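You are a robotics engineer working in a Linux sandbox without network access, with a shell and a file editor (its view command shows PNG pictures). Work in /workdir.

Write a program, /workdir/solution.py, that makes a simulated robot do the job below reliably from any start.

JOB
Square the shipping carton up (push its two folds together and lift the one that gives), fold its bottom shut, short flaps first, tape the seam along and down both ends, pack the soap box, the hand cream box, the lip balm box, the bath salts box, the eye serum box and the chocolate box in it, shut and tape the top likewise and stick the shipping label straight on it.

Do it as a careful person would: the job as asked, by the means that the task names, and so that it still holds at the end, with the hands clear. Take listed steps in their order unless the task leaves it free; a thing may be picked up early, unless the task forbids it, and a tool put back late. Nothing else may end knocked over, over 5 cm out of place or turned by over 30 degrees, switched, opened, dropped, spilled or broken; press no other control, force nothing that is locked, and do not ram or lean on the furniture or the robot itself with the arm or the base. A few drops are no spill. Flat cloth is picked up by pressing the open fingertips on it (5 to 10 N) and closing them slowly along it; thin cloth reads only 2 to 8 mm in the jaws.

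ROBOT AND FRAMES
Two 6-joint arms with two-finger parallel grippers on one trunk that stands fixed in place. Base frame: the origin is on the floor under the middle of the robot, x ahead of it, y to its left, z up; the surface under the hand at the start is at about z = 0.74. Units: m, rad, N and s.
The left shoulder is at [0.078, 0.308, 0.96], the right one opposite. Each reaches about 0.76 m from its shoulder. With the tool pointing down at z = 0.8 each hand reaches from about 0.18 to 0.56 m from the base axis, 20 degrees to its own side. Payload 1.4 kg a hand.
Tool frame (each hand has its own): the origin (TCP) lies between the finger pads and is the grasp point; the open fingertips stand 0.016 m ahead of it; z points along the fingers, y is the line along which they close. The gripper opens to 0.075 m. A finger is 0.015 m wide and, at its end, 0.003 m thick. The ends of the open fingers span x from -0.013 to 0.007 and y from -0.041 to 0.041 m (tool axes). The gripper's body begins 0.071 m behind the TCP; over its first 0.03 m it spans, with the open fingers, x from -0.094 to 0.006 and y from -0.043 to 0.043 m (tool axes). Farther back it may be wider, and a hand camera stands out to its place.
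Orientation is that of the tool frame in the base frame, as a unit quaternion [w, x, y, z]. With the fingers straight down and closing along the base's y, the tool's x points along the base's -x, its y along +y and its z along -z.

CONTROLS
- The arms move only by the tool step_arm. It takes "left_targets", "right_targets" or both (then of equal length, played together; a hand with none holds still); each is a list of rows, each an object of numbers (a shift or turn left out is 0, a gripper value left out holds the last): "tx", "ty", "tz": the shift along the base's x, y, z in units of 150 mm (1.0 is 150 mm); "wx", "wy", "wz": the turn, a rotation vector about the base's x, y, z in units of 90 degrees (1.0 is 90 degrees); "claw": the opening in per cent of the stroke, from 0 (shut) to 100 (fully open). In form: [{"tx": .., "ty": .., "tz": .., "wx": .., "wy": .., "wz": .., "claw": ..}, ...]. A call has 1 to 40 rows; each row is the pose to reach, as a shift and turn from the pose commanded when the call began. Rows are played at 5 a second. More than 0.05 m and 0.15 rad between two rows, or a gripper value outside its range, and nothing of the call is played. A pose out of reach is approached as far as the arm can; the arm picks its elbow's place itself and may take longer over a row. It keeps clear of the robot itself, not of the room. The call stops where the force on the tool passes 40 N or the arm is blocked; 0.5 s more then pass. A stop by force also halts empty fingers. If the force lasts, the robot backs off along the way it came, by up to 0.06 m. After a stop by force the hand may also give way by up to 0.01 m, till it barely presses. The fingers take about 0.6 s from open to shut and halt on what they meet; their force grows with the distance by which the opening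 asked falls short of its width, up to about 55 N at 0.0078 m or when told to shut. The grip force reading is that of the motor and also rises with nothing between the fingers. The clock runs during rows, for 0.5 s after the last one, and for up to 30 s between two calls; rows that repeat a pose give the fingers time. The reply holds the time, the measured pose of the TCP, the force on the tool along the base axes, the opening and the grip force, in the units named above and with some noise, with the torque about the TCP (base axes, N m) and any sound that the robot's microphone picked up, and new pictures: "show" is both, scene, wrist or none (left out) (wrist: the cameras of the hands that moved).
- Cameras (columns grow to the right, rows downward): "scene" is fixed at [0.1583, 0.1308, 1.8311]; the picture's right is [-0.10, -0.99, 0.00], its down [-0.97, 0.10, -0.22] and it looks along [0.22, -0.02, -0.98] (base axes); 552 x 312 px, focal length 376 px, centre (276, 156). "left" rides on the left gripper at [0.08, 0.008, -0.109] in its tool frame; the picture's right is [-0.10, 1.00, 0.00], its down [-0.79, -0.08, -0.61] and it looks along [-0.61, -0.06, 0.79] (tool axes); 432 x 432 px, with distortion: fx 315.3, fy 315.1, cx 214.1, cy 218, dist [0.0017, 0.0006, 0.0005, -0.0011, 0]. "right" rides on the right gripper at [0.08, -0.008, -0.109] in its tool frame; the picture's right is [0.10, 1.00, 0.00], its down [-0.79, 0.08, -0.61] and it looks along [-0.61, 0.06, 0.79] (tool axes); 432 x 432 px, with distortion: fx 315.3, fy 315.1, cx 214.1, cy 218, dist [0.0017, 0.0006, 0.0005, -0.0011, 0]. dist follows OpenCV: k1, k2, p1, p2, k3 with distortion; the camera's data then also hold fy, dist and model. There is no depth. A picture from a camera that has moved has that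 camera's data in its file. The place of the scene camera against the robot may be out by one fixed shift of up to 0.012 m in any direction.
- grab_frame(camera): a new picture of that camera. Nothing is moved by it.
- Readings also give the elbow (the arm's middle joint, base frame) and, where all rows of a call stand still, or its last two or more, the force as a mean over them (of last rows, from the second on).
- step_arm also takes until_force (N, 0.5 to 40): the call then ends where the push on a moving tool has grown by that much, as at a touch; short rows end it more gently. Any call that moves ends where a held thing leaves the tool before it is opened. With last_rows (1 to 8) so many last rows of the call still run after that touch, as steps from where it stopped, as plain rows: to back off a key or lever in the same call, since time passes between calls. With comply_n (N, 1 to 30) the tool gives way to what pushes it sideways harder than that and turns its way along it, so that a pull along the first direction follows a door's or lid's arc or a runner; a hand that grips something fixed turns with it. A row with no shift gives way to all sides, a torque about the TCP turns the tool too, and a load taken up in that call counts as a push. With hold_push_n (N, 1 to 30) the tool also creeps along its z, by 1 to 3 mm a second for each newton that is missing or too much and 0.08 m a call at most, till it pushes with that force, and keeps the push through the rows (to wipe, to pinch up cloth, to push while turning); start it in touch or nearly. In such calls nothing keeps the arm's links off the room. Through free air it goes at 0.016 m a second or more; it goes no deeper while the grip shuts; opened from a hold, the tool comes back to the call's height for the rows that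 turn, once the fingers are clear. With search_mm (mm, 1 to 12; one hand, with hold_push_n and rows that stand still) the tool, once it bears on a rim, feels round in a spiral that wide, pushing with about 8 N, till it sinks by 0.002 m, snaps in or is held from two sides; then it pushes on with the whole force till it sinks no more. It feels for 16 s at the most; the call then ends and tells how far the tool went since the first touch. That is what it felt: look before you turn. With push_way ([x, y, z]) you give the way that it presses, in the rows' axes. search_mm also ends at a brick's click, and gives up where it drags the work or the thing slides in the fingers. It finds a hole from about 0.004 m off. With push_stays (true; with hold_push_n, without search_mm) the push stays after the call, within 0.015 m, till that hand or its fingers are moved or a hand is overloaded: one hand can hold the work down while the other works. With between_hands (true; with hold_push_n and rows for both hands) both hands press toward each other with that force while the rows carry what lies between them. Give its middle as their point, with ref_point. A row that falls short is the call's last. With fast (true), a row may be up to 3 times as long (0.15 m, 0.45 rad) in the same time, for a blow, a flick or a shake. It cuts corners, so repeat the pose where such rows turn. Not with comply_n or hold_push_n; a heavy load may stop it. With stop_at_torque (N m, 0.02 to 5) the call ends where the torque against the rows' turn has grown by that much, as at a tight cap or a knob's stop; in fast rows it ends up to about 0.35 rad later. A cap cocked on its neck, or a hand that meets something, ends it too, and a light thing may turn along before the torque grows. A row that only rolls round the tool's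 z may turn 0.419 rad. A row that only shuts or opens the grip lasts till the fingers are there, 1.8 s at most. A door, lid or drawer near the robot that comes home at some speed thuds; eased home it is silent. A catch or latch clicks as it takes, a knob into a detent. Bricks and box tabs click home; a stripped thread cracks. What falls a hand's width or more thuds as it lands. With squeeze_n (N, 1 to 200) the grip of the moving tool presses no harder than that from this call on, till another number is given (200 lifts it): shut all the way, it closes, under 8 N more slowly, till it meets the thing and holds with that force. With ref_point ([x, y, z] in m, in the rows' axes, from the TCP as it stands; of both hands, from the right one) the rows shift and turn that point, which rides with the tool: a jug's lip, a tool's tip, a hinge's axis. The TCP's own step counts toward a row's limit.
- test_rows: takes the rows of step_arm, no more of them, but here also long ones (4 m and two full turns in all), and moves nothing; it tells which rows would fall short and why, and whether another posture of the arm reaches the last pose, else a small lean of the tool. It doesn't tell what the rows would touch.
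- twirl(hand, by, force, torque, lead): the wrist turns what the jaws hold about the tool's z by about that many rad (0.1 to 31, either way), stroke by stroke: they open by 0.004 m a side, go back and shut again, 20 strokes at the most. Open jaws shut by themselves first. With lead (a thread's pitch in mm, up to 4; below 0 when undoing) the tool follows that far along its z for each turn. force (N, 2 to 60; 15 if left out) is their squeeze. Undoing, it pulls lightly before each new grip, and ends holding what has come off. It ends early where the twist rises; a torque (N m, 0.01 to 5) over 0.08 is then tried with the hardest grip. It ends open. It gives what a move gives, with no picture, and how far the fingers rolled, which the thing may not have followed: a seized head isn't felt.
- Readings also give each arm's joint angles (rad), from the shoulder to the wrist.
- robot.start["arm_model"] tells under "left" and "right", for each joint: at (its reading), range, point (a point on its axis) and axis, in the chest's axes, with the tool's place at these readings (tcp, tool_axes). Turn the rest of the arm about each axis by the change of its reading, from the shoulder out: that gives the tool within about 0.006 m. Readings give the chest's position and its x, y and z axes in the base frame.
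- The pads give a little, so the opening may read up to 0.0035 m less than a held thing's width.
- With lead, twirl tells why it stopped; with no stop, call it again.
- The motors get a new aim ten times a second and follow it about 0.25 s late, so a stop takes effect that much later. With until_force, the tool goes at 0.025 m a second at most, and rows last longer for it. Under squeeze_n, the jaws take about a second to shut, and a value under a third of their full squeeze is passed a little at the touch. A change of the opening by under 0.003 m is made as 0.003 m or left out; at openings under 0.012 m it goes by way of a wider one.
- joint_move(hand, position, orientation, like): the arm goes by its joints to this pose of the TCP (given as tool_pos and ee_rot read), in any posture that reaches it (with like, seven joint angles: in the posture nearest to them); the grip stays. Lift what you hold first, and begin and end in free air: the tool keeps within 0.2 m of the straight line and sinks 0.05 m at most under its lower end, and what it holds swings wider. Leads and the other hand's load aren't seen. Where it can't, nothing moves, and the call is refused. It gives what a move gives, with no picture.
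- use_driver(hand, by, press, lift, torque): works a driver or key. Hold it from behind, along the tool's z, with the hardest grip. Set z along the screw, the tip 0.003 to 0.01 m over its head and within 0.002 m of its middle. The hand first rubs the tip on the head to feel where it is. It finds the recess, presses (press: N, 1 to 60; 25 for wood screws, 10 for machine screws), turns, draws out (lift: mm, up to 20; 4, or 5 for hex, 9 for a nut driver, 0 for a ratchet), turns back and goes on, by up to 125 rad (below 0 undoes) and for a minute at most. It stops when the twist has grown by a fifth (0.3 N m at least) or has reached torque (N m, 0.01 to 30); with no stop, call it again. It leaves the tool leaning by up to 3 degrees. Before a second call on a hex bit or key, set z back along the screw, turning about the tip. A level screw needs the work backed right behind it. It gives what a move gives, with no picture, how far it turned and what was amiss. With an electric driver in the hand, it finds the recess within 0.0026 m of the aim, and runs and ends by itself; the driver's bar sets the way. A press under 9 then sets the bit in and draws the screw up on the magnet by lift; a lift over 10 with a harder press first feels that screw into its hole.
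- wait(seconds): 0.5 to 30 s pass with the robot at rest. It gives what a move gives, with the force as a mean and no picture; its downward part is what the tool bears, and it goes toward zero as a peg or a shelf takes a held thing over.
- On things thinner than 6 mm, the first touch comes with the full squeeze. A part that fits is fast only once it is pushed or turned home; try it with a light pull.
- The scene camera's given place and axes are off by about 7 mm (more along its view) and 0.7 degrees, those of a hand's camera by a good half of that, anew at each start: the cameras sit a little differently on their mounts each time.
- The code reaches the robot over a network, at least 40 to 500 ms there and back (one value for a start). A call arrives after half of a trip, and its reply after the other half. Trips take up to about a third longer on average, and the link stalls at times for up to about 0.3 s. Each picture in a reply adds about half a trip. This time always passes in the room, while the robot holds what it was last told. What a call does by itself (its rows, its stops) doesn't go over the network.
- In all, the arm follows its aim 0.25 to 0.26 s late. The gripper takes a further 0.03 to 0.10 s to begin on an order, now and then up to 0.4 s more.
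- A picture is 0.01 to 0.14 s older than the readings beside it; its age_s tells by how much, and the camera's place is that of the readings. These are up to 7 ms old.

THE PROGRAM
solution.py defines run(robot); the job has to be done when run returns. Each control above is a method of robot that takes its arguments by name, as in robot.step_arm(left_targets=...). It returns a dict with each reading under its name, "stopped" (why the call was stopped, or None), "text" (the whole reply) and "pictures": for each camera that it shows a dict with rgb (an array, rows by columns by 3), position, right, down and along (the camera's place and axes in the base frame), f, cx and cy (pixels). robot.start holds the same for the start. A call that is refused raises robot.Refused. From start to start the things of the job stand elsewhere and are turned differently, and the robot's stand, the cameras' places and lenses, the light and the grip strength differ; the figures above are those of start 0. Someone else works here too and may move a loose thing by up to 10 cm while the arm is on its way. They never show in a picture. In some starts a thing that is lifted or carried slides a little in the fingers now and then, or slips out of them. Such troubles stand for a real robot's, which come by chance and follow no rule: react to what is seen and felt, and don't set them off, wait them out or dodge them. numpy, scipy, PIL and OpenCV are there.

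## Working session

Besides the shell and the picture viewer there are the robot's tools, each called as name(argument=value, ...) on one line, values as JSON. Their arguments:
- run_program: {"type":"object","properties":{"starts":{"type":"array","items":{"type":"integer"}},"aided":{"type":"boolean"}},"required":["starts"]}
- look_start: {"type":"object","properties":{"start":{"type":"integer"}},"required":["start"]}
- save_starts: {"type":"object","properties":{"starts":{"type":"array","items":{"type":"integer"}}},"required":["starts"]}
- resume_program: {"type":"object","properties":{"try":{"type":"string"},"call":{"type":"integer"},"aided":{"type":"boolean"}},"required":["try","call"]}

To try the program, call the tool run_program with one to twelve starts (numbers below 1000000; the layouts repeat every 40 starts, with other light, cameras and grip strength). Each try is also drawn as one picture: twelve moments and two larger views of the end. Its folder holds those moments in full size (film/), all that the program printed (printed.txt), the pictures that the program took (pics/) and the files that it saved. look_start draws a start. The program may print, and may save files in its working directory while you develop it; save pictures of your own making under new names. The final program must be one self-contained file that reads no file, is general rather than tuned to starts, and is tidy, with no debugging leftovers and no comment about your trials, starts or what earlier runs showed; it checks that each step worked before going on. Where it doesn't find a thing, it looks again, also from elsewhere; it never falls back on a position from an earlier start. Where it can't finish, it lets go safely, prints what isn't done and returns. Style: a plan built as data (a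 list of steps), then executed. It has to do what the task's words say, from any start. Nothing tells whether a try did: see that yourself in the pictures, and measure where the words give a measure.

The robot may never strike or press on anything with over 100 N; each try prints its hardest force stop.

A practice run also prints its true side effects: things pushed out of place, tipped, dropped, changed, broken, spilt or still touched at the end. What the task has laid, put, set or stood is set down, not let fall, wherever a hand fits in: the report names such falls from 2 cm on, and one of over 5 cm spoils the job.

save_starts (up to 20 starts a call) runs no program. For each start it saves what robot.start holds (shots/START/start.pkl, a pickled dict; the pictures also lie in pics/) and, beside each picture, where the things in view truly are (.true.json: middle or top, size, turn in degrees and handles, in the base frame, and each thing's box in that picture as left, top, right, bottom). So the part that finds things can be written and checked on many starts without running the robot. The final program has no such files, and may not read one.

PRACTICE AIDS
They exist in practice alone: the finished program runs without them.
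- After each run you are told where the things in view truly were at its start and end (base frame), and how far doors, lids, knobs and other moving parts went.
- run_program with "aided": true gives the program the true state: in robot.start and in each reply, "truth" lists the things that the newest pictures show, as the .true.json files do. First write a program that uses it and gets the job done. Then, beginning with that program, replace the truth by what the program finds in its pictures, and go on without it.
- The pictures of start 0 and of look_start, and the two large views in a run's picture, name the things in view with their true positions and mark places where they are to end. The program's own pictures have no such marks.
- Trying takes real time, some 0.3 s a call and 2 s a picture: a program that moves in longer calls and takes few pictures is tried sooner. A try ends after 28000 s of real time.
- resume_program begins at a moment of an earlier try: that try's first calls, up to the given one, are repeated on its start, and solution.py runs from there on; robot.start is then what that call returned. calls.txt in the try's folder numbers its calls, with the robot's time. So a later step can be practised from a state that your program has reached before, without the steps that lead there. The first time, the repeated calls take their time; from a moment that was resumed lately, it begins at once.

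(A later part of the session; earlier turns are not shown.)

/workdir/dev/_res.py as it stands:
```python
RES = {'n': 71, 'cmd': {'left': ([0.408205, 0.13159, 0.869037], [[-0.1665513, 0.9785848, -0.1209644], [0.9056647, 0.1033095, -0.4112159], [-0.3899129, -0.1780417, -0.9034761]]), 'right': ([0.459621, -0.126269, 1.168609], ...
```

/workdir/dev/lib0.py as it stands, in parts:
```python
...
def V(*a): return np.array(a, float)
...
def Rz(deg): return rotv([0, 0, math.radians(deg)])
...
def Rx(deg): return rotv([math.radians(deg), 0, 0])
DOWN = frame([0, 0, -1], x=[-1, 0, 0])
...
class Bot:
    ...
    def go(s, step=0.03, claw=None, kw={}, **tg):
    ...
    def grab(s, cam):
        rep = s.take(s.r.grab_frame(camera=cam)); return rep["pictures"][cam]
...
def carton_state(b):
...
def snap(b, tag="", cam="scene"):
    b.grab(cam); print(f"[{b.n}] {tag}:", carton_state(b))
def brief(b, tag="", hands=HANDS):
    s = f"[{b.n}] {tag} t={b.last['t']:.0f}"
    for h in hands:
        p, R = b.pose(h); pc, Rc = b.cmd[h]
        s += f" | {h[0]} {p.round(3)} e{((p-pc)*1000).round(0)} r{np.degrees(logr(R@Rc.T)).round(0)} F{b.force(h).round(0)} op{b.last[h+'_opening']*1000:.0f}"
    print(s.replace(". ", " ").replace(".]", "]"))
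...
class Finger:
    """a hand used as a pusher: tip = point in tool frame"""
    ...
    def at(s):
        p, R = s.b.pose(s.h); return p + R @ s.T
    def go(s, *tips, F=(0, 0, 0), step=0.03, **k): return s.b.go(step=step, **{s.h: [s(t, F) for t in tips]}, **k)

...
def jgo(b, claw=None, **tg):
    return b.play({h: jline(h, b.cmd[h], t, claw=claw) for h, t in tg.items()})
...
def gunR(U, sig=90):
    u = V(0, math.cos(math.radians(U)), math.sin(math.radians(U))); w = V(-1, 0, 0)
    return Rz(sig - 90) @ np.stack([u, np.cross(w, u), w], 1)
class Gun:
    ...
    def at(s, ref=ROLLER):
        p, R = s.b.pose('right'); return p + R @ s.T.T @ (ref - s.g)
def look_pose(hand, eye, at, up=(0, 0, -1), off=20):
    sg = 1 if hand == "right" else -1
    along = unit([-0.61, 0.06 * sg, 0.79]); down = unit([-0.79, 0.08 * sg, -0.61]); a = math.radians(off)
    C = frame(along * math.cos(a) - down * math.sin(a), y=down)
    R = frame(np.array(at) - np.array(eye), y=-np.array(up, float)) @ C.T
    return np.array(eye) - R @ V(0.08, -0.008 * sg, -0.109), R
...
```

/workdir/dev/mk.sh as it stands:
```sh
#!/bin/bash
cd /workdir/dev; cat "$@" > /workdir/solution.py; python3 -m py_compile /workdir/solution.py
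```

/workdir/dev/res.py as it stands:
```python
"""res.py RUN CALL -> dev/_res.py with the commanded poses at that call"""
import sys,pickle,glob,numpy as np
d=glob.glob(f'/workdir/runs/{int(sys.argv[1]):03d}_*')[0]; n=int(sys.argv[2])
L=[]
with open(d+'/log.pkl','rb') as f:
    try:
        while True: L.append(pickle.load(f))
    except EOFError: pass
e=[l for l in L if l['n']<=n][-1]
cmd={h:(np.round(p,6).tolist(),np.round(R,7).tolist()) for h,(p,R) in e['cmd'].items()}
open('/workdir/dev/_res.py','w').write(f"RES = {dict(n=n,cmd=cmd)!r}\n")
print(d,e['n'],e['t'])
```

resume_program(try="047_start13", call=71, aided=true)

```text
start 13: the program ran to its end; ended at 157 s after 13 calls; force stops 0; side effects: order box back bottom is still touched; order box front bottom is still touched; order gun is still touched; picture: runs/048_start13/film.png
truly, at the start (base frame, m): shipping carton middle [0.485, 0.11, 0.742], turned -90.0 degrees; soap box middle [0.39, 0.31, 0.754], turned -86.0 degrees; shipping carton inside top [0.443, 0.11, 0.818], turned -90.0 degrees; hand cream box middle [0.39, 0.405, 0.755], turned -95.0 degrees; lip balm box middle [0.512, 0.31, 0.752], turned -93.0 degrees; bath salts box middle [0.512, 0.405, 0.756], turned -84.0 degrees; eye serum box middle [0.634, 0.31, 0.756], turned -88.0 degrees; chocolate box middle [0.634, 0.405, 0.751], turned -94.0 degrees; shipping label middle [0.47, -0.41, 0.815], turned -90.0 degrees; shipping carton back bottom flap middle [0.399, -0.04, 0.751], turned to 0.0 degrees (shut 90.0, open 0.0); shipping carton front bottom flap middle [0.399, 0.11, 0.742], turned to 0.0 degrees (shut 90.0, open 0.0); shipping carton left bottom flap middle [0.403, 0.145, 0.748], turned to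 0.0 degrees (shut 90.0, open 0.0); shipping carton back wall middle [0.485, -0.04, 0.751], turned to 178.0 degrees (shut 90.0, open 0.0); shipping carton left wall middle [0.485, 0.145, 0.748], turned to 2.0 degrees (shut 90.0, open 0.0); shipping carton back top flap middle [0.571, -0.04, 0.751], turned to 0.0 degrees (shut 90.0, open 0.0); shipping carton front top flap middle [0.571, 0.11, 0.742], turned to 0.0 degrees (shut 90.0, open 0.0)
truly, at the end (base frame, m): shipping carton middle [0.371, 0.037, 0.864], turned -86.0 degrees; soap box middle [0.39, 0.31, 0.754], turned -86.0 degrees; shipping carton inside top [0.447, 0.042, 0.906], turned -86.0 degrees; hand cream box middle [0.39, 0.405, 0.755], turned -95.0 degrees; lip balm box middle [0.512, 0.31, 0.752], turned -93.0 degrees; eye serum box middle [0.634, 0.31, 0.756], turned -88.0 degrees; chocolate box middle [0.634, 0.405, 0.751], turned -94.0 degrees; shipping label middle [0.47, -0.41, 0.815], turned -90.0 degrees; shipping carton left bottom flap middle [0.441, 0.113, 0.908], turned to 90.1 degrees (shut 90.0, open 0.0); shipping carton front bottom flap middle [0.409, 0.039, 0.912], turned to 90.3 degrees (shut 90.0, open 0.0); shipping carton back bottom flap middle [0.486, 0.04, 0.912], turned to 90.3 degrees (shut 90.0, open 0.0); shipping carton left wall middle [0.439, 0.151, 0.864], turned to 88.0 degrees (shut 90.0, open 0.0); blue tape gun middle [0.466, -0.009, 1.073], turned -88.0 degrees; shipping carton back wall middle [0.524, 0.043, 0.864], turned to 92.0 degrees (shut 90.0, open 0.0); shipping carton right bottom flap middle [0.454, -0.034, 0.908], turned to 90.0 degrees (shut 90.0, open 0.0); shipping carton front top flap middle [0.371, 0.037, 0.778], turned to 0.4 degrees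 (shut 90.0, open 0.0)
truly, parts that move: shipping carton back bottom flap turns from 90 (shut) to 0 (open) degrees: 0 at the start, 0 to 90.3 on the way, 90.3 at the end; shipping carton front bottom flap turns from 90 (shut) to 0 (open) degrees: 0 at the start, 0 to 90.3 on the way, 90.3 at the end; shipping carton left bottom flap turns from 90 (shut) to 0 (open) degrees: 0 at the start, 0 to 90.1 on the way, 90.1 at the end; shipping carton back wall turns from 90 (shut) to 0 (open) degrees: 178 at the start, 92 to 178 on the way, 92 at the end; shipping carton left wall turns from 90 (shut) to 0 (open) degrees: 2 at the start, 2 to 88 on the way, 88 at the end; shipping carton back top flap turns from 90 (shut) to 0 (open) degrees: 0 at the start, 0 to 0 on the way, 0 at the end; shipping carton front top flap turns from 90 (shut) to 0 (open) degrees: 0 at the start, 0 to 0.4 on the way, 0.4 at the end; shipping carton right bottom flap turns from 90 (shut) to 0 (open) degrees: 90 at the start, 90 to 90 on the way, 90 at the end
[72] up t=148 | r [ 0.463 -0.132  1.14 ] e[  3  -0 -44] r[-5  7 -1] F[-1 -1 -5] op22
   roller [ 0.004 -0.094  0.038] {'name': 'blue tape gun', 'centre': [0.466, -0.144, 1.064], 'size': [0.307, 0.125, 0.058], 'yaw': 100.0, 'tilt': 89, 'foot_top_z': [0.902, 1.226], 'handles': [[0.466, -0.142, 1.159]]}
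[74] up t=149 | r [ 0.461 -0.12   1.163] e[  0   1 -38] r[-4  6 -0] F[-2 -1 -6] op22
   roller [ 0.004 -0.104  0.052] {'name': 'blue tape gun', 'centre': [0.463, -0.138, 1.09], 'size': [0.307, 0.125, 0.058], 'yaw': 114.0, 'tilt': 89, 'foot_top_z': [0.933, 1.246], 'handles': [[0.463, -0.125, 1.184]]}
[76] over t=150 | r [ 0.457 -0.073  1.158] e[ -1   1 -38] r[-4  5  0] F[-2 -2 -5] op22
   roller [ 0.002 -0.074  0.043] {'name': 'blue tape gun', 'centre': [0.459, -0.096, 1.087], 'size': [0.307, 0.125, 0.058], 'yaw': -106.0, 'tilt': 89, 'foot_top_z': [0.93, 1.244], 'handles': [[0.459, -0.074, 1.179]]}
  [78] NOTE ['heard: rip']
[78] press t=153 | r [ 0.464 -0.053  1.137] e[-1  0 36] r[ 5 -5  0] F[-2 -2  4] op22
   roller [ 0.009 -0.077  0.019] {'name': 'blue tape gun', 'centre': [0.468, -0.083, 1.073], 'size': [0.307, 0.125, 0.058], 'yaw': -91.0, 'tilt': 89, 'foot_top_z': [0.911, 1.235], 'handles': [[0.467, -0.051, 1.163]]}
  [80] NOTE ['heard: rip']
[80] top t=155 | r [ 0.462 -0.017  1.137] e[ 2 -5 39] r[ 5 -5 -2] F[-1 -3  4] op22
   roller [ 0.011 -0.04   0.019] {'name': 'blue tape gun', 'centre': [0.467, -0.049, 1.073], 'size': [0.307, 0.125, 0.058], 'yaw': -88.0, 'tilt': 90, 'foot_top_z': [0.911, 1.235], 'handles': [[0.466, -0.016, 1.163]]}
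  [82] NOTE ['heard: rip']
[82] top t=156 | r [0.461 0.023 1.137] e[ 2 -5 38] r[ 5 -5 -1] F[-0 -2  3] op22
   roller [0.011 0.001 0.018] {'name': 'blue tape gun', 'centre': [0.466, -0.009, 1.073], 'size': [0.307, 0.125, 0.058], 'yaw': -88.0, 'tilt': 90, 'foot_top_z': [0.911, 1.235], 'handles': [[0.464, 0.024, 1.163]]}
```

```bash
cd /workdir; python3 -c "
from PIL import Image
import glob
f=sorted(glob.glob('runs/048_start13/pics/*left.png')); g=sorted(glob.glob('runs/048_start13/film/*.png'))
W=Image.new('RGB',(1440,720))
for i,k in enumerate(f[-6:]): W.paste(Image.open(k).crop((140,170,320,350)).resize((360,360),Image.LANCZOS),(360*(i%4),360*(i//4)))
W.paste(Image.open(g[-1]).crop((270,130,390,250)).resize((360,360),Image.LANCZOS),(720,360))
W.paste(Image.open(g[-4]).crop((270,130,390,250)).resize((360,360),Image.LANCZOS),(1080,360))
W.save('/tmp/m2.png')"
```

```text
(no output)
```

View /tmp/m2.png

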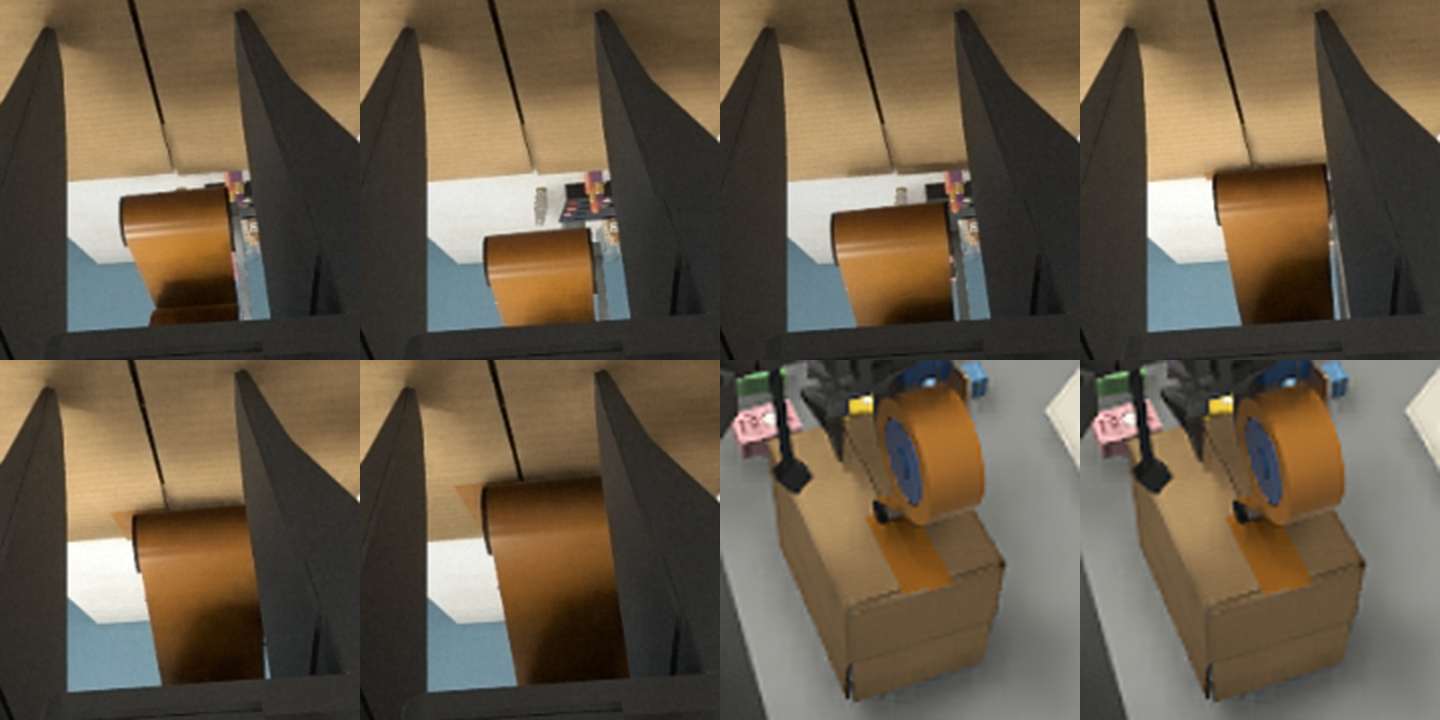

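```bash
cd /workdir/dev
tail -1 ../runs/048_start13/calls.txt; cat > e20.py <<'EOF'
def run(robot):
    b = Bot(robot); c, yaw = V(0.447, 0.042, 0.864), 4; Y = Rz(yaw); o = V(c[0], c[1], 0.916)
    gun = Gun(b, Rz(180) @ DOWN)
    def G(y, z, U, fy=0, fz=0, x=0): return gun(o + Y @ V(x, y, z), gunR(U, 90 + yaw), F=Y @ V(0, fy, fz), wt=4.6)
    def st(tag, *ps, step=0.01):
        b.go(right=list(ps), step=step); brief(b, tag, ['right']); b.grab('left'); print('   roller', (Y.T @ (gun.at() - o)).round(3), carton_state(b)[:75])
    L = Finger(b, 'left', Y @ Rx(-35) @ Rz(-90) @ DOWN)
    L.go(o + Y @ V(0, 0.05, 0.0), o + Y @ V(0, 0.06, 0.03), step=0.015); snap(b, 'released')
    L.go(o + Y @ V(0, 0.2, 0.04))
    jgo(b, left=look_pose('left', V(0.33, 0.40, 0.90), o + Y @ V(0, 0.12, 0)), claw=100)
    st('top', G(0.05, 0.0125, -95, 2, -9, 0.005))
    st('top', G(0.10, 0.0125, -95, 2, -9, 0.005))
    st('top', G(0.115, 0.0125, -110, 1, -7, 0.005))
    st('edge', G(0.13, 0.0125, -120, 0, -2, 0.005))
    st('wall', G(0.135, -0.01, -122, -1, 0, 0.005))
    st('wall', G(0.135, -0.035, -122, -1, 0, 0.005))
EOF
python3 res.py 48 84; ./mk.sh _res.py lib0.py lib1.py e20.py;  python3 dry.py 48 84 -q -c | grep -v roller
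```

```text
84 156.7 s grab_frame
/workdir/runs/048_start13 82 156.5
  call 9 rows l: tip 118@0 body 139@0 hands 27@8
  call 5 rows l: tip 204@0 body 223@0 hands 44@0
  call 8 rows l: tip 172@7 body 111@7 hands 162@0
  call 7 rows r: tip 333@6 body 173@6 hands 177@6
  call 6 rows r: tip 330@5 body 170@5 hands 129@5
  call 7 rows r: tip 331@0 body 171@0 hands 84@6
  bias IK right [0.442 0.245 1.119] [ 1.2   1.2   0.24  0.13  2.7  -0.52] -0.25
  IK! right row 1/5 e=-0.0009 p=[0.442 0.219 1.123] q=[ 1.18  1.06  0.45  0.06  2.67 -0.4 ]
  call 5 rows r: tip 339@0 body 183@0 hands 62@4
  bias IK right [0.441 0.256 1.093] [ 1.21  1.25  0.24  0.08  2.71 -0.56] -0.27
  IK! right row 0/2 e=-0.2603 p=[0.441 0.243 1.129] q=[ 1.2   1.19  0.24  0.08  2.72 -0.58]
  call 2 rows r: tip 340@1 body 187@1 hands 48@1
  bias IK right [0.441 0.256 1.068] [ 1.21  1.29  0.24  0.04  2.71 -0.56] -0.2
  IK! right row 0/3 e=-0.2460 p=[0.442 0.245 1.113] q=[ 1.21  1.23  0.24  0.04  2.73 -0.62]
  call 3 rows r: tip 325@2 body 170@2 hands 34@2
dry: t 173 worst margin {'left': np.float64(0.21), 'right': -0.27}
```

```bash
cd /workdir/dev; python3 - <<'EOF'
s=open('e20.py').read()
i=s.index("    L.go(o + Y @ V(0, 0.05, 0.0)")
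s=s[:i]+'''    L.go(o + Y @ V(0, 0.05, 0.0), o + Y @ V(0, 0.08, 0.02), step=0.015); snap(b, 'released')
    L.go(o + Y @ V(0, 0.2, 0.02))
    jgo(b, left=look_pose('left', V(0.30, 0.36, 0.92), o + Y @ V(0, 0.12, 0)), claw=100)
    st('top', G(0.05, 0.0125, -95, 2, -9, 0.005))
    st('top', G(0.10, 0.0125, -90, 2, -9, 0.005))
    st('end', G(0.115, 0.0125, -90, 1, -5, 0.005))
    st('off', G(0.14, 0.025, -90, 0, 0, 0.005))
    st('down', G(0.165, -0.01, -85, 0, 0, 0.0))
    st('up', G(0.14, 0.06, -90, 0, 0, 0.0))
'''
open('e20.py','w').write(s)
EOF
./mk.sh _res.py lib0.py lib1.py e20.py;  python3 dry.py 48 84 -q -c | grep -v roller
```

```text
  call 9 rows l: tip 118@0 body 139@0 hands 37@5
  call 5 rows l: tip 192@2 body 211@2 hands 63@0
  call 10 rows l: tip 172@9 body 81@9 hands 156@0
  call 7 rows r: tip 333@6 body 173@6 hands 139@6
  call 4 rows r: tip 328@3 body 167@3 hands 103@3
  call 4 rows r: tip 334@0 body 172@0 hands 92@3
  call 6 rows r: tip 357@0 body 195@0 hands 86@5
  call 4 rows r: tip 358@3 body 195@3 hands 54@3
  call 8 rows r: tip 364@0 body 202@0 hands 60@0
dry: t 174 worst margin {'left': np.float64(0.32), 'right': 0.37}
```

resume_program(try="048_start13", call=84, aided=true)

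```text
start 13: the program ran to its end; ended at 174 s after 16 calls; force stops 0; side effects: order gun is still touched; picture: runs/049_start13/film.png
truly, at the start (base frame, m): shipping carton middle [0.485, 0.11, 0.742], turned -90.0 degrees; soap box middle [0.39, 0.31, 0.754], turned -86.0 degrees; shipping carton inside top [0.443, 0.11, 0.818], turned -90.0 degrees; hand cream box middle [0.39, 0.405, 0.755], turned -95.0 degrees; lip balm box middle [0.512, 0.31, 0.752], turned -93.0 degrees; bath salts box middle [0.512, 0.405, 0.756], turned -84.0 degrees; eye serum box middle [0.634, 0.31, 0.756], turned -88.0 degrees; chocolate box middle [0.634, 0.405, 0.751], turned -94.0 degrees; shipping label middle [0.47, -0.41, 0.815], turned -90.0 degrees; shipping carton back bottom flap middle [0.399, -0.04, 0.751], turned to 0.0 degrees (shut 90.0, open 0.0); shipping carton front bottom flap middle [0.399, 0.11, 0.742], turned to 0.0 degrees (shut 90.0, open 0.0); shipping carton left bottom flap middle [0.403, 0.145, 0.748], turned to 0.0 degrees (shut 90.0, open 0.0); shipping carton back wall middle [0.485, -0.04, 0.751], turned to 178.0 degrees (shut 90.0, open 0.0); shipping carton left wall middle [0.485, 0.145, 0.748], turned to 2.0 degrees (shut 90.0, open 0.0); shipping carton back top flap middle [0.571, -0.04, 0.751], turned to 0.0 degrees (shut 90.0, open 0.0); shipping carton front top flap middle [0.571, 0.11, 0.742], turned to 0.0 degrees (shut 90.0, open 0.0)
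truly, at the end (base frame, m): shipping carton middle [0.371, 0.037, 0.864], turned -86.0 degrees; soap box middle [0.39, 0.31, 0.754], turned -86.0 degrees; shipping carton inside top [0.447, 0.042, 0.906], turned -86.0 degrees; hand cream box middle [0.39, 0.405, 0.755], turned -95.0 degrees; bath salts box middle [0.512, 0.405, 0.756], turned -84.0 degrees; eye serum box middle [0.634, 0.31, 0.756], turned -88.0 degrees; chocolate box middle [0.634, 0.405, 0.751], turned -94.0 degrees; shipping label middle [0.47, -0.41, 0.815], turned -90.0 degrees; blue tape gun middle [0.449, 0.127, 1.111], turned -94.0 degrees; shipping carton left wall middle [0.439, 0.151, 0.864], turned to 88.1 degrees (shut 90.0, open 0.0); shipping carton left bottom flap middle [0.441, 0.113, 0.908], turned to 90.0 degrees (shut 90.0, open 0.0); shipping carton front bottom flap middle [0.409, 0.039, 0.912], turned to 90.2 degrees (shut 90.0, open 0.0); shipping carton back bottom flap middle [0.486, 0.04, 0.912], turned to 90.3 degrees (shut 90.0, open 0.0); shipping carton back wall middle [0.524, 0.043, 0.864], turned to 91.9 degrees (shut 90.0, open 0.0); shipping carton front top flap middle [0.371, 0.037, 0.778], turned to 0.4 degrees (shut 90.0, open 0.0); shipping carton right bottom flap middle [0.454, -0.034, 0.908], turned to 90.0 degrees (shut 90.0, open 0.0)
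truly, parts that move: shipping carton back bottom flap turns from 90 (shut) to 0 (open) degrees: 0 at the start, 0 to 90.3 on the way, 90.3 at the end; shipping carton front bottom flap turns from 90 (shut) to 0 (open) degrees: 0 at the start, 0 to 90.3 on the way, 90.2 at the end; shipping carton left bottom flap turns from 90 (shut) to 0 (open) degrees: 0 at the start, 0 to 90.1 on the way, 90 at the end; shipping carton back wall turns from 90 (shut) to 0 (open) degrees: 178 at the start, 91.9 to 178 on the way, 91.9 at the end; shipping carton left wall turns from 90 (shut) to 0 (open) degrees: 2 at the start, 2 to 88.1 on the way, 88.1 at the end; shipping carton back top flap turns from 90 (shut) to 0 (open) degrees: 0 at the start, 0 to 0 on the way, 0 at the end; shipping carton front top flap turns from 90 (shut) to 0 (open) degrees: 0 at the start, 0 to 0.5 on the way, 0.4 at the end; shipping carton right bottom flap turns from 90 (shut) to 0 (open) degrees: 90 at the start, 90 to 90 on the way, 90 at the end
[86] released: C[0.371, 0.037, 0.864] yaw -86.0 tilt 90 Bb=90.3 Bw=91.9 Fb=90.3 Ft=0.4 Lb=90.1 Lw=88 Rb=90
  [89] NOTE ['heard: rip, rip']
[89] top t=166 | r [0.45  0.084 1.137] e[ 1 -4 38] r[ 6 -4 -1] F[-1 -2  3] op22
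   roller [0.005 0.066 0.019] C[0.371, 0.037, 0.864] yaw -86.0 tilt 90 Bb=90.3 Bw=91.9 Fb=90.3 Ft=0.4 Lb=
  [91] NOTE ['heard: rip']
[91] top t=167 | r [0.448 0.117 1.137] e[ 2 -3 44] r[ 7 -4 -1] F[-1 -4  4] op22
   roller [0.005 0.115 0.021] C[0.371, 0.037, 0.864] yaw -86.0 tilt 90 Bb=90.3 Bw=91.9 Fb=90.3 Ft=0.4 Lb=
  [93] NOTE ['heard: rip']
[93] end t=168 | r [0.45  0.128 1.139] e[ 2 -3 14] r[ 3 -1 -1] F[-1 -3 -1] op22
   roller [0.008 0.125 0.023] C[0.371, 0.037, 0.864] yaw -86.0 tilt 90 Bb=90.3 Bw=91.9 Fb=90.3 Ft=0.4 Lb=
[95] off t=170 | r [0.448 0.15  1.147] e[  1   3 -33] r[-4  3  0] F[-3 -6 -6] op22
   roller [0.007 0.144 0.03 ] C[0.371, 0.037, 0.864] yaw -86.0 tilt 90 Bb=90.3 Bw=91.9 Fb=90.2 Ft=0.4 Lb=
[97] down t=172 | r [0.444 0.158 1.113] e[  2   1 -29] r[-5  3  0] F[-0  0 -4] op22
   roller [0.003 0.169 0.   ] C[0.371, 0.037, 0.864] yaw -86.0 tilt 90 Bb=90.3 Bw=91.9 Fb=90.2 Ft=0.4 Lb=
[99] up t=174 | r [0.444 0.15  1.181] e[  3   5 -32] r[-4  3  0] F[-1 -2 -6] op22
   roller [0.002 0.146 0.065] C[0.371, 0.037, 0.864] yaw -86.0 tilt 90 Bb=90.3 Bw=91.9 Fb=90.2 Ft=0.4 Lb=
```

```bash
cd /workdir; cat > dev/crop.py <<'EOF'
"""crop.py out cols size x0,y0,x1,y1 files..."""
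import sys
from PIL import Image, ImageDraw
out,cols,size,box=sys.argv[1],int(sys.argv[2]),int(sys.argv[3]),tuple(map(int,sys.argv[4].split(','))); fs=sys.argv[5:]
h=int(size*(box[3]-box[1])/(box[2]-box[0])); W=Image.new('RGB',(size*min(cols,len(fs)),h*((len(fs)+cols-1)//cols)))
for i,f in enumerate(fs):
    im=Image.open(f).convert('RGB').crop(box).resize((size,h),Image.LANCZOS); ImageDraw.Draw(im).text((2,2),f.split('/')[-1],fill=(255,255,0)); W.paste(im,(size*(i%cols),h*(i//cols)))
W.save(out)
EOF
python3 dev/crop.py /tmp/m.png 3 400 60,0,380,320 runs/049_start13/pics/*left.png
```

```text
(no output)
```

View /tmp/m.png

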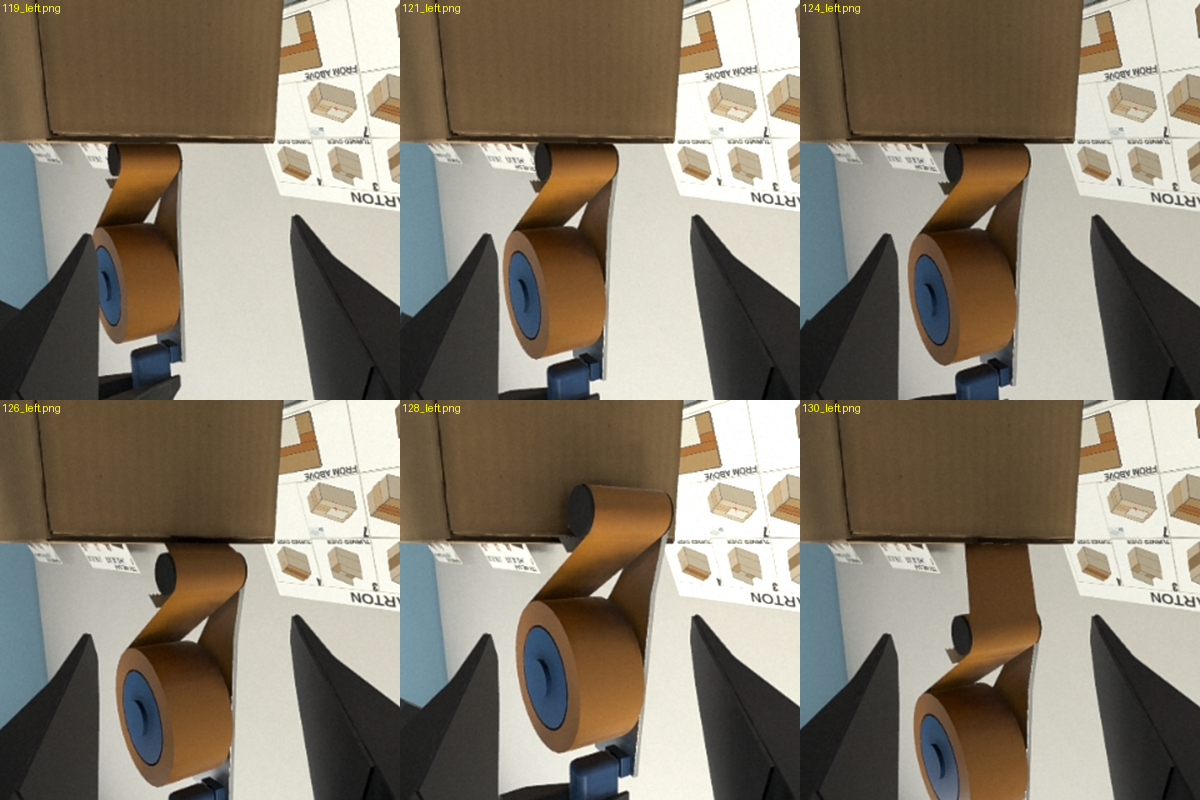

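```bash
cd /workdir; python3 -c "
from PIL import Image
import glob
W=Image.new('RGB',(1400,600)); a=Image.open('runs/049_start13/film.png'); print(a.size)
W.paste(Image.open(sorted(glob.glob('runs/049_start13/film/*.png'))[-1]).crop((260,110,400,250)).resize((600,600),Image.LANCZOS),(0,0))
W.paste(Image.open('runs/049_start13/pics/128_left.png').crop((150,40,310,160)).resize((800,600),Image.LANCZOS),(600,0))
W.save('/tmp/m2.png')"
```

```text
(1280, 1000)
```

View /tmp/m2.png

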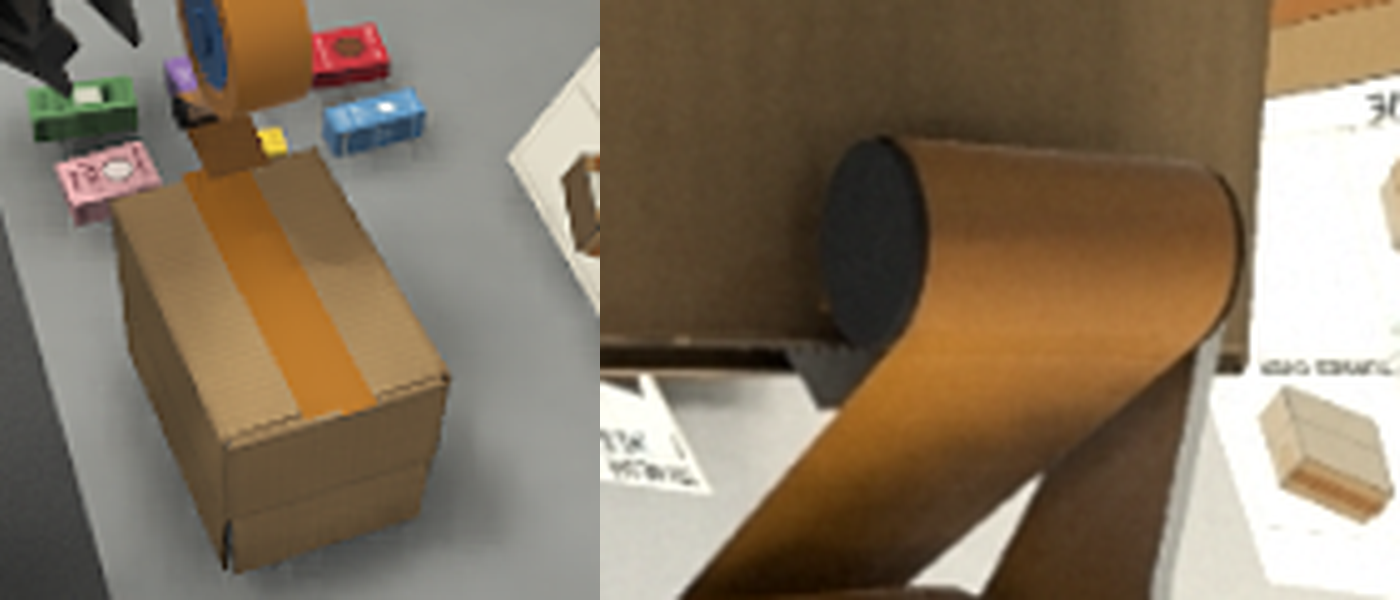

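```bash
cd /workdir/dev
cat > e20.py <<'EOF'
def run(robot):
    b = Bot(robot); c, yaw = V(0.447, 0.042, 0.864), 4; Y = Rz(yaw); o = V(c[0], c[1], 0.916)
    gun = Gun(b, Rz(180) @ DOWN)
    def G(y, z, U, fy=0, fz=0, x=0): return gun(o + Y @ V(x, y, z), gunR(U, 90 + yaw), F=Y @ V(0, fy, fz), wt=4.6)
    def st(tag, *ps, step=0.01):
        rep = b.go(right=list(ps), step=step); brief(b, tag, ['right']); print('   roller', (Y.T @ (gun.at() - o)).round(3)); return 'rip' in rep['text']
    L = Finger(b, 'left', Y @ Rx(-35) @ Rz(-90) @ DOWN)
    b.go(left=L(o + Y @ V(0, 0.05, 0.0), (0, -3, -25)), step=0.01)
    for U, F in ((-75, 9), (-50, 8), (-25, 8)):
        b.go(right=[G(-0.14, -0.03, U)], step=0.02)
        hit = st('press', G(-0.11, -0.03, U), G(-0.11, -0.03, U, F)) | st('up', G(-0.11, -0.005, U, F)); snap(b, U)
        if hit: break
        b.go(right=[G(-0.14, -0.01, U)], step=0.02)
    st('edge', G(-0.11, 0.012, U, F - 2), G(-0.10, 0.02, U - 10, 4, -2)); snap(b); b.grab('left')
EOF
python3 res.py 46 65; ./mk.sh _res.py lib0.py lib1.py e20.py;  python3 dry.py 46 65 -q -c | grep -v roller | tail -4
```

```text
/workdir/runs/046_start13 63 140.4
  call 3 rows r: tip 229@0 body 114@0 hands 224@0
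  call 4 rows r: tip 241@3 body 124@0 hands 235@0
  call 11 rows r: tip 244@0 body 126@0 hands 218@10
dry: t 166 worst margin {'left': np.float64(0.54), 'right': np.float64(-0.14)}
```

resume_program(try="046_start13", call=65, aided=true)

```text
start 13: the program ran to its end; ended at 152 s after 8 calls; force stops 0; side effects: order box back bottom is still touched; order gun is still touched; picture: runs/050_start13/film.png
truly, at the start (base frame, m): shipping carton middle [0.485, 0.11, 0.742], turned -90.0 degrees; soap box middle [0.39, 0.31, 0.754], turned -86.0 degrees; shipping carton inside top [0.443, 0.11, 0.818], turned -90.0 degrees; hand cream box middle [0.39, 0.405, 0.755], turned -95.0 degrees; lip balm box middle [0.512, 0.31, 0.752], turned -93.0 degrees; bath salts box middle [0.512, 0.405, 0.756], turned -84.0 degrees; eye serum box middle [0.634, 0.31, 0.756], turned -88.0 degrees; chocolate box middle [0.634, 0.405, 0.751], turned -94.0 degrees; shipping label middle [0.47, -0.41, 0.815], turned -90.0 degrees; shipping carton back bottom flap middle [0.399, -0.04, 0.751], turned to 0.0 degrees (shut 90.0, open 0.0); shipping carton front bottom flap middle [0.399, 0.11, 0.742], turned to 0.0 degrees (shut 90.0, open 0.0); shipping carton left bottom flap middle [0.403, 0.145, 0.748], turned to 0.0 degrees (shut 90.0, open 0.0); shipping carton back wall middle [0.485, -0.04, 0.751], turned to 178.0 degrees (shut 90.0, open 0.0); shipping carton left wall middle [0.485, 0.145, 0.748], turned to 2.0 degrees (shut 90.0, open 0.0); shipping carton back top flap middle [0.571, -0.04, 0.751], turned to 0.0 degrees (shut 90.0, open 0.0); shipping carton front top flap middle [0.571, 0.11, 0.742], turned to 0.0 degrees (shut 90.0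, open 0.0)
truly, at the end (base frame, m): shipping carton middle [0.378, 0.055, 0.864], turned -82.0 degrees; shipping carton inside top [0.454, 0.065, 0.906], turned -82.0 degrees; chocolate box middle [0.634, 0.405, 0.751], turned -94.0 degrees; shipping label middle [0.47, -0.41, 0.815], turned -90.0 degrees; shipping carton left bottom flap middle [0.443, 0.137, 0.908], turned to 89.6 degrees (shut 90.0, open 0.0); shipping carton front bottom flap middle [0.415, 0.06, 0.913], turned to 88.9 degrees (shut 90.0, open 0.0); shipping carton back bottom flap middle [0.492, 0.068, 0.913], turned to 88.3 degrees (shut 90.0, open 0.0); blue tape gun middle [0.471, -0.085, 1.086], turned 76.0 degrees; shipping carton left wall middle [0.439, 0.175, 0.864], turned to 88.8 degrees (shut 90.0, open 0.0); shipping carton back wall middle [0.53, 0.073, 0.864], turned to 91.2 degrees (shut 90.0, open 0.0); shipping carton right bottom flap middle [0.465, -0.009, 0.908], turned to 89.6 degrees (shut 90.0, open 0.0); shipping carton right wall middle [0.469, -0.047, 0.864], turned to 88.8 degrees (shut 90.0, open 0.0); shipping carton front top flap middle [0.378, 0.055, 0.778], turned to 0.2 degrees (shut 90.0, open 0.0); shipping carton right top flap middle [0.469, -0.048, 0.782], turned to -1.2 degrees (shut 90.0, open 0.0); carton leaflet middle [0.834, 0.035, 0.873], turned -90.0 degrees
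truly, parts that move: shipping carton back bottom flap turns from 90 (shut) to 0 (open) degrees: 0 at the start, 0 to 90.3 on the way, 88.3 at the end; shipping carton front bottom flap turns from 90 (shut) to 0 (open) degrees: 0 at the start, 0 to 90.3 on the way, 88.9 at the end; shipping carton left bottom flap turns from 90 (shut) to 0 (open) degrees: 0 at the start, 0 to 90 on the way, 89.6 at the end; shipping carton back wall turns from 90 (shut) to 0 (open) degrees: 178 at the start, 91.2 to 178 on the way, 91.2 at the end; shipping carton left wall turns from 90 (shut) to 0 (open) degrees: 2 at the start, 2 to 88.8 on the way, 88.8 at the end; shipping carton back top flap turns from 90 (shut) to 0 (open) degrees: 0 at the start, 0 to 0 on the way, 0 at the end; shipping carton front top flap turns from 90 (shut) to 0 (open) degrees: 0 at the start, 0 to 0.2 on the way, 0.2 at the end; shipping carton right bottom flap turns from 90 (shut) to 0 (open) degrees: 90 at the start, 89.6 to 90 on the way, 89.6 at the end
  [68] NOTE ['heard: rip, snap', 'stopped in row 11 (right hand): the arm was blocked; the commanded pose is now the measured one']
[68] press t=146 | r [ 0.459 -0.155  1.043] e[0 0 0] r[0 0 0] F[ 1 -1 -4] op22
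   roller [-0.024 -0.121 -0.06 ]
  [69] NOTE ['heard: rip, snap']
[69] up t=150 | r [ 0.46  -0.09   1.162] e[ 11   9 -14] r[-0  2 -1] F[-1  0 -3] op22
   roller [0.01  0.002 0.094]
[70] -75: C[0.378, 0.055, 0.864] yaw -82.0 tilt 90 Bb=88.3 Bw=91.2 Fb=88.9 Ft=0.2 Lb=89.6 Lw=88.8 Rb=89.6 Rt=-1.2 Rw=88.8
[71] edge t=152 | r [ 0.463 -0.074  1.164] e[ 6  9 -8] r[0 0 2] F[-1 -2 -5] op22
   roller [ 0.016 -0.036  0.061]
[72] : C[0.378, 0.055, 0.864] yaw -82.0 tilt 90 Bb=88.3 Bw=91.2 Fb=88.9 Ft=0.2 Lb=89.6 Lw=88.8 Rb=89.6 Rt=-1.2 Rw=88.8
```

```bash
cd /workdir; ls; ls dev; ls tries 2>/dev/null | tail -5
```

```text
__pycache__
dev
pics
runs
shots
solution.py
start0
_res.py
aik.py
crop.py
dry.py
e1.py
e10.py
e11.py
e12.py
e13.py
e14.py
e15.py
e16.py
e17.py
e18.py
e19.py
e2.py
e20.py
e3.py
e4.py
e5.py
e6.py
e7.py
e8.py
e9.py
geo.py
last.sh
lib0.py
lib1.py
mk.sh
mont.py
pe.py
r2.py
r3.py
reach.py
res.py
t0.py
```

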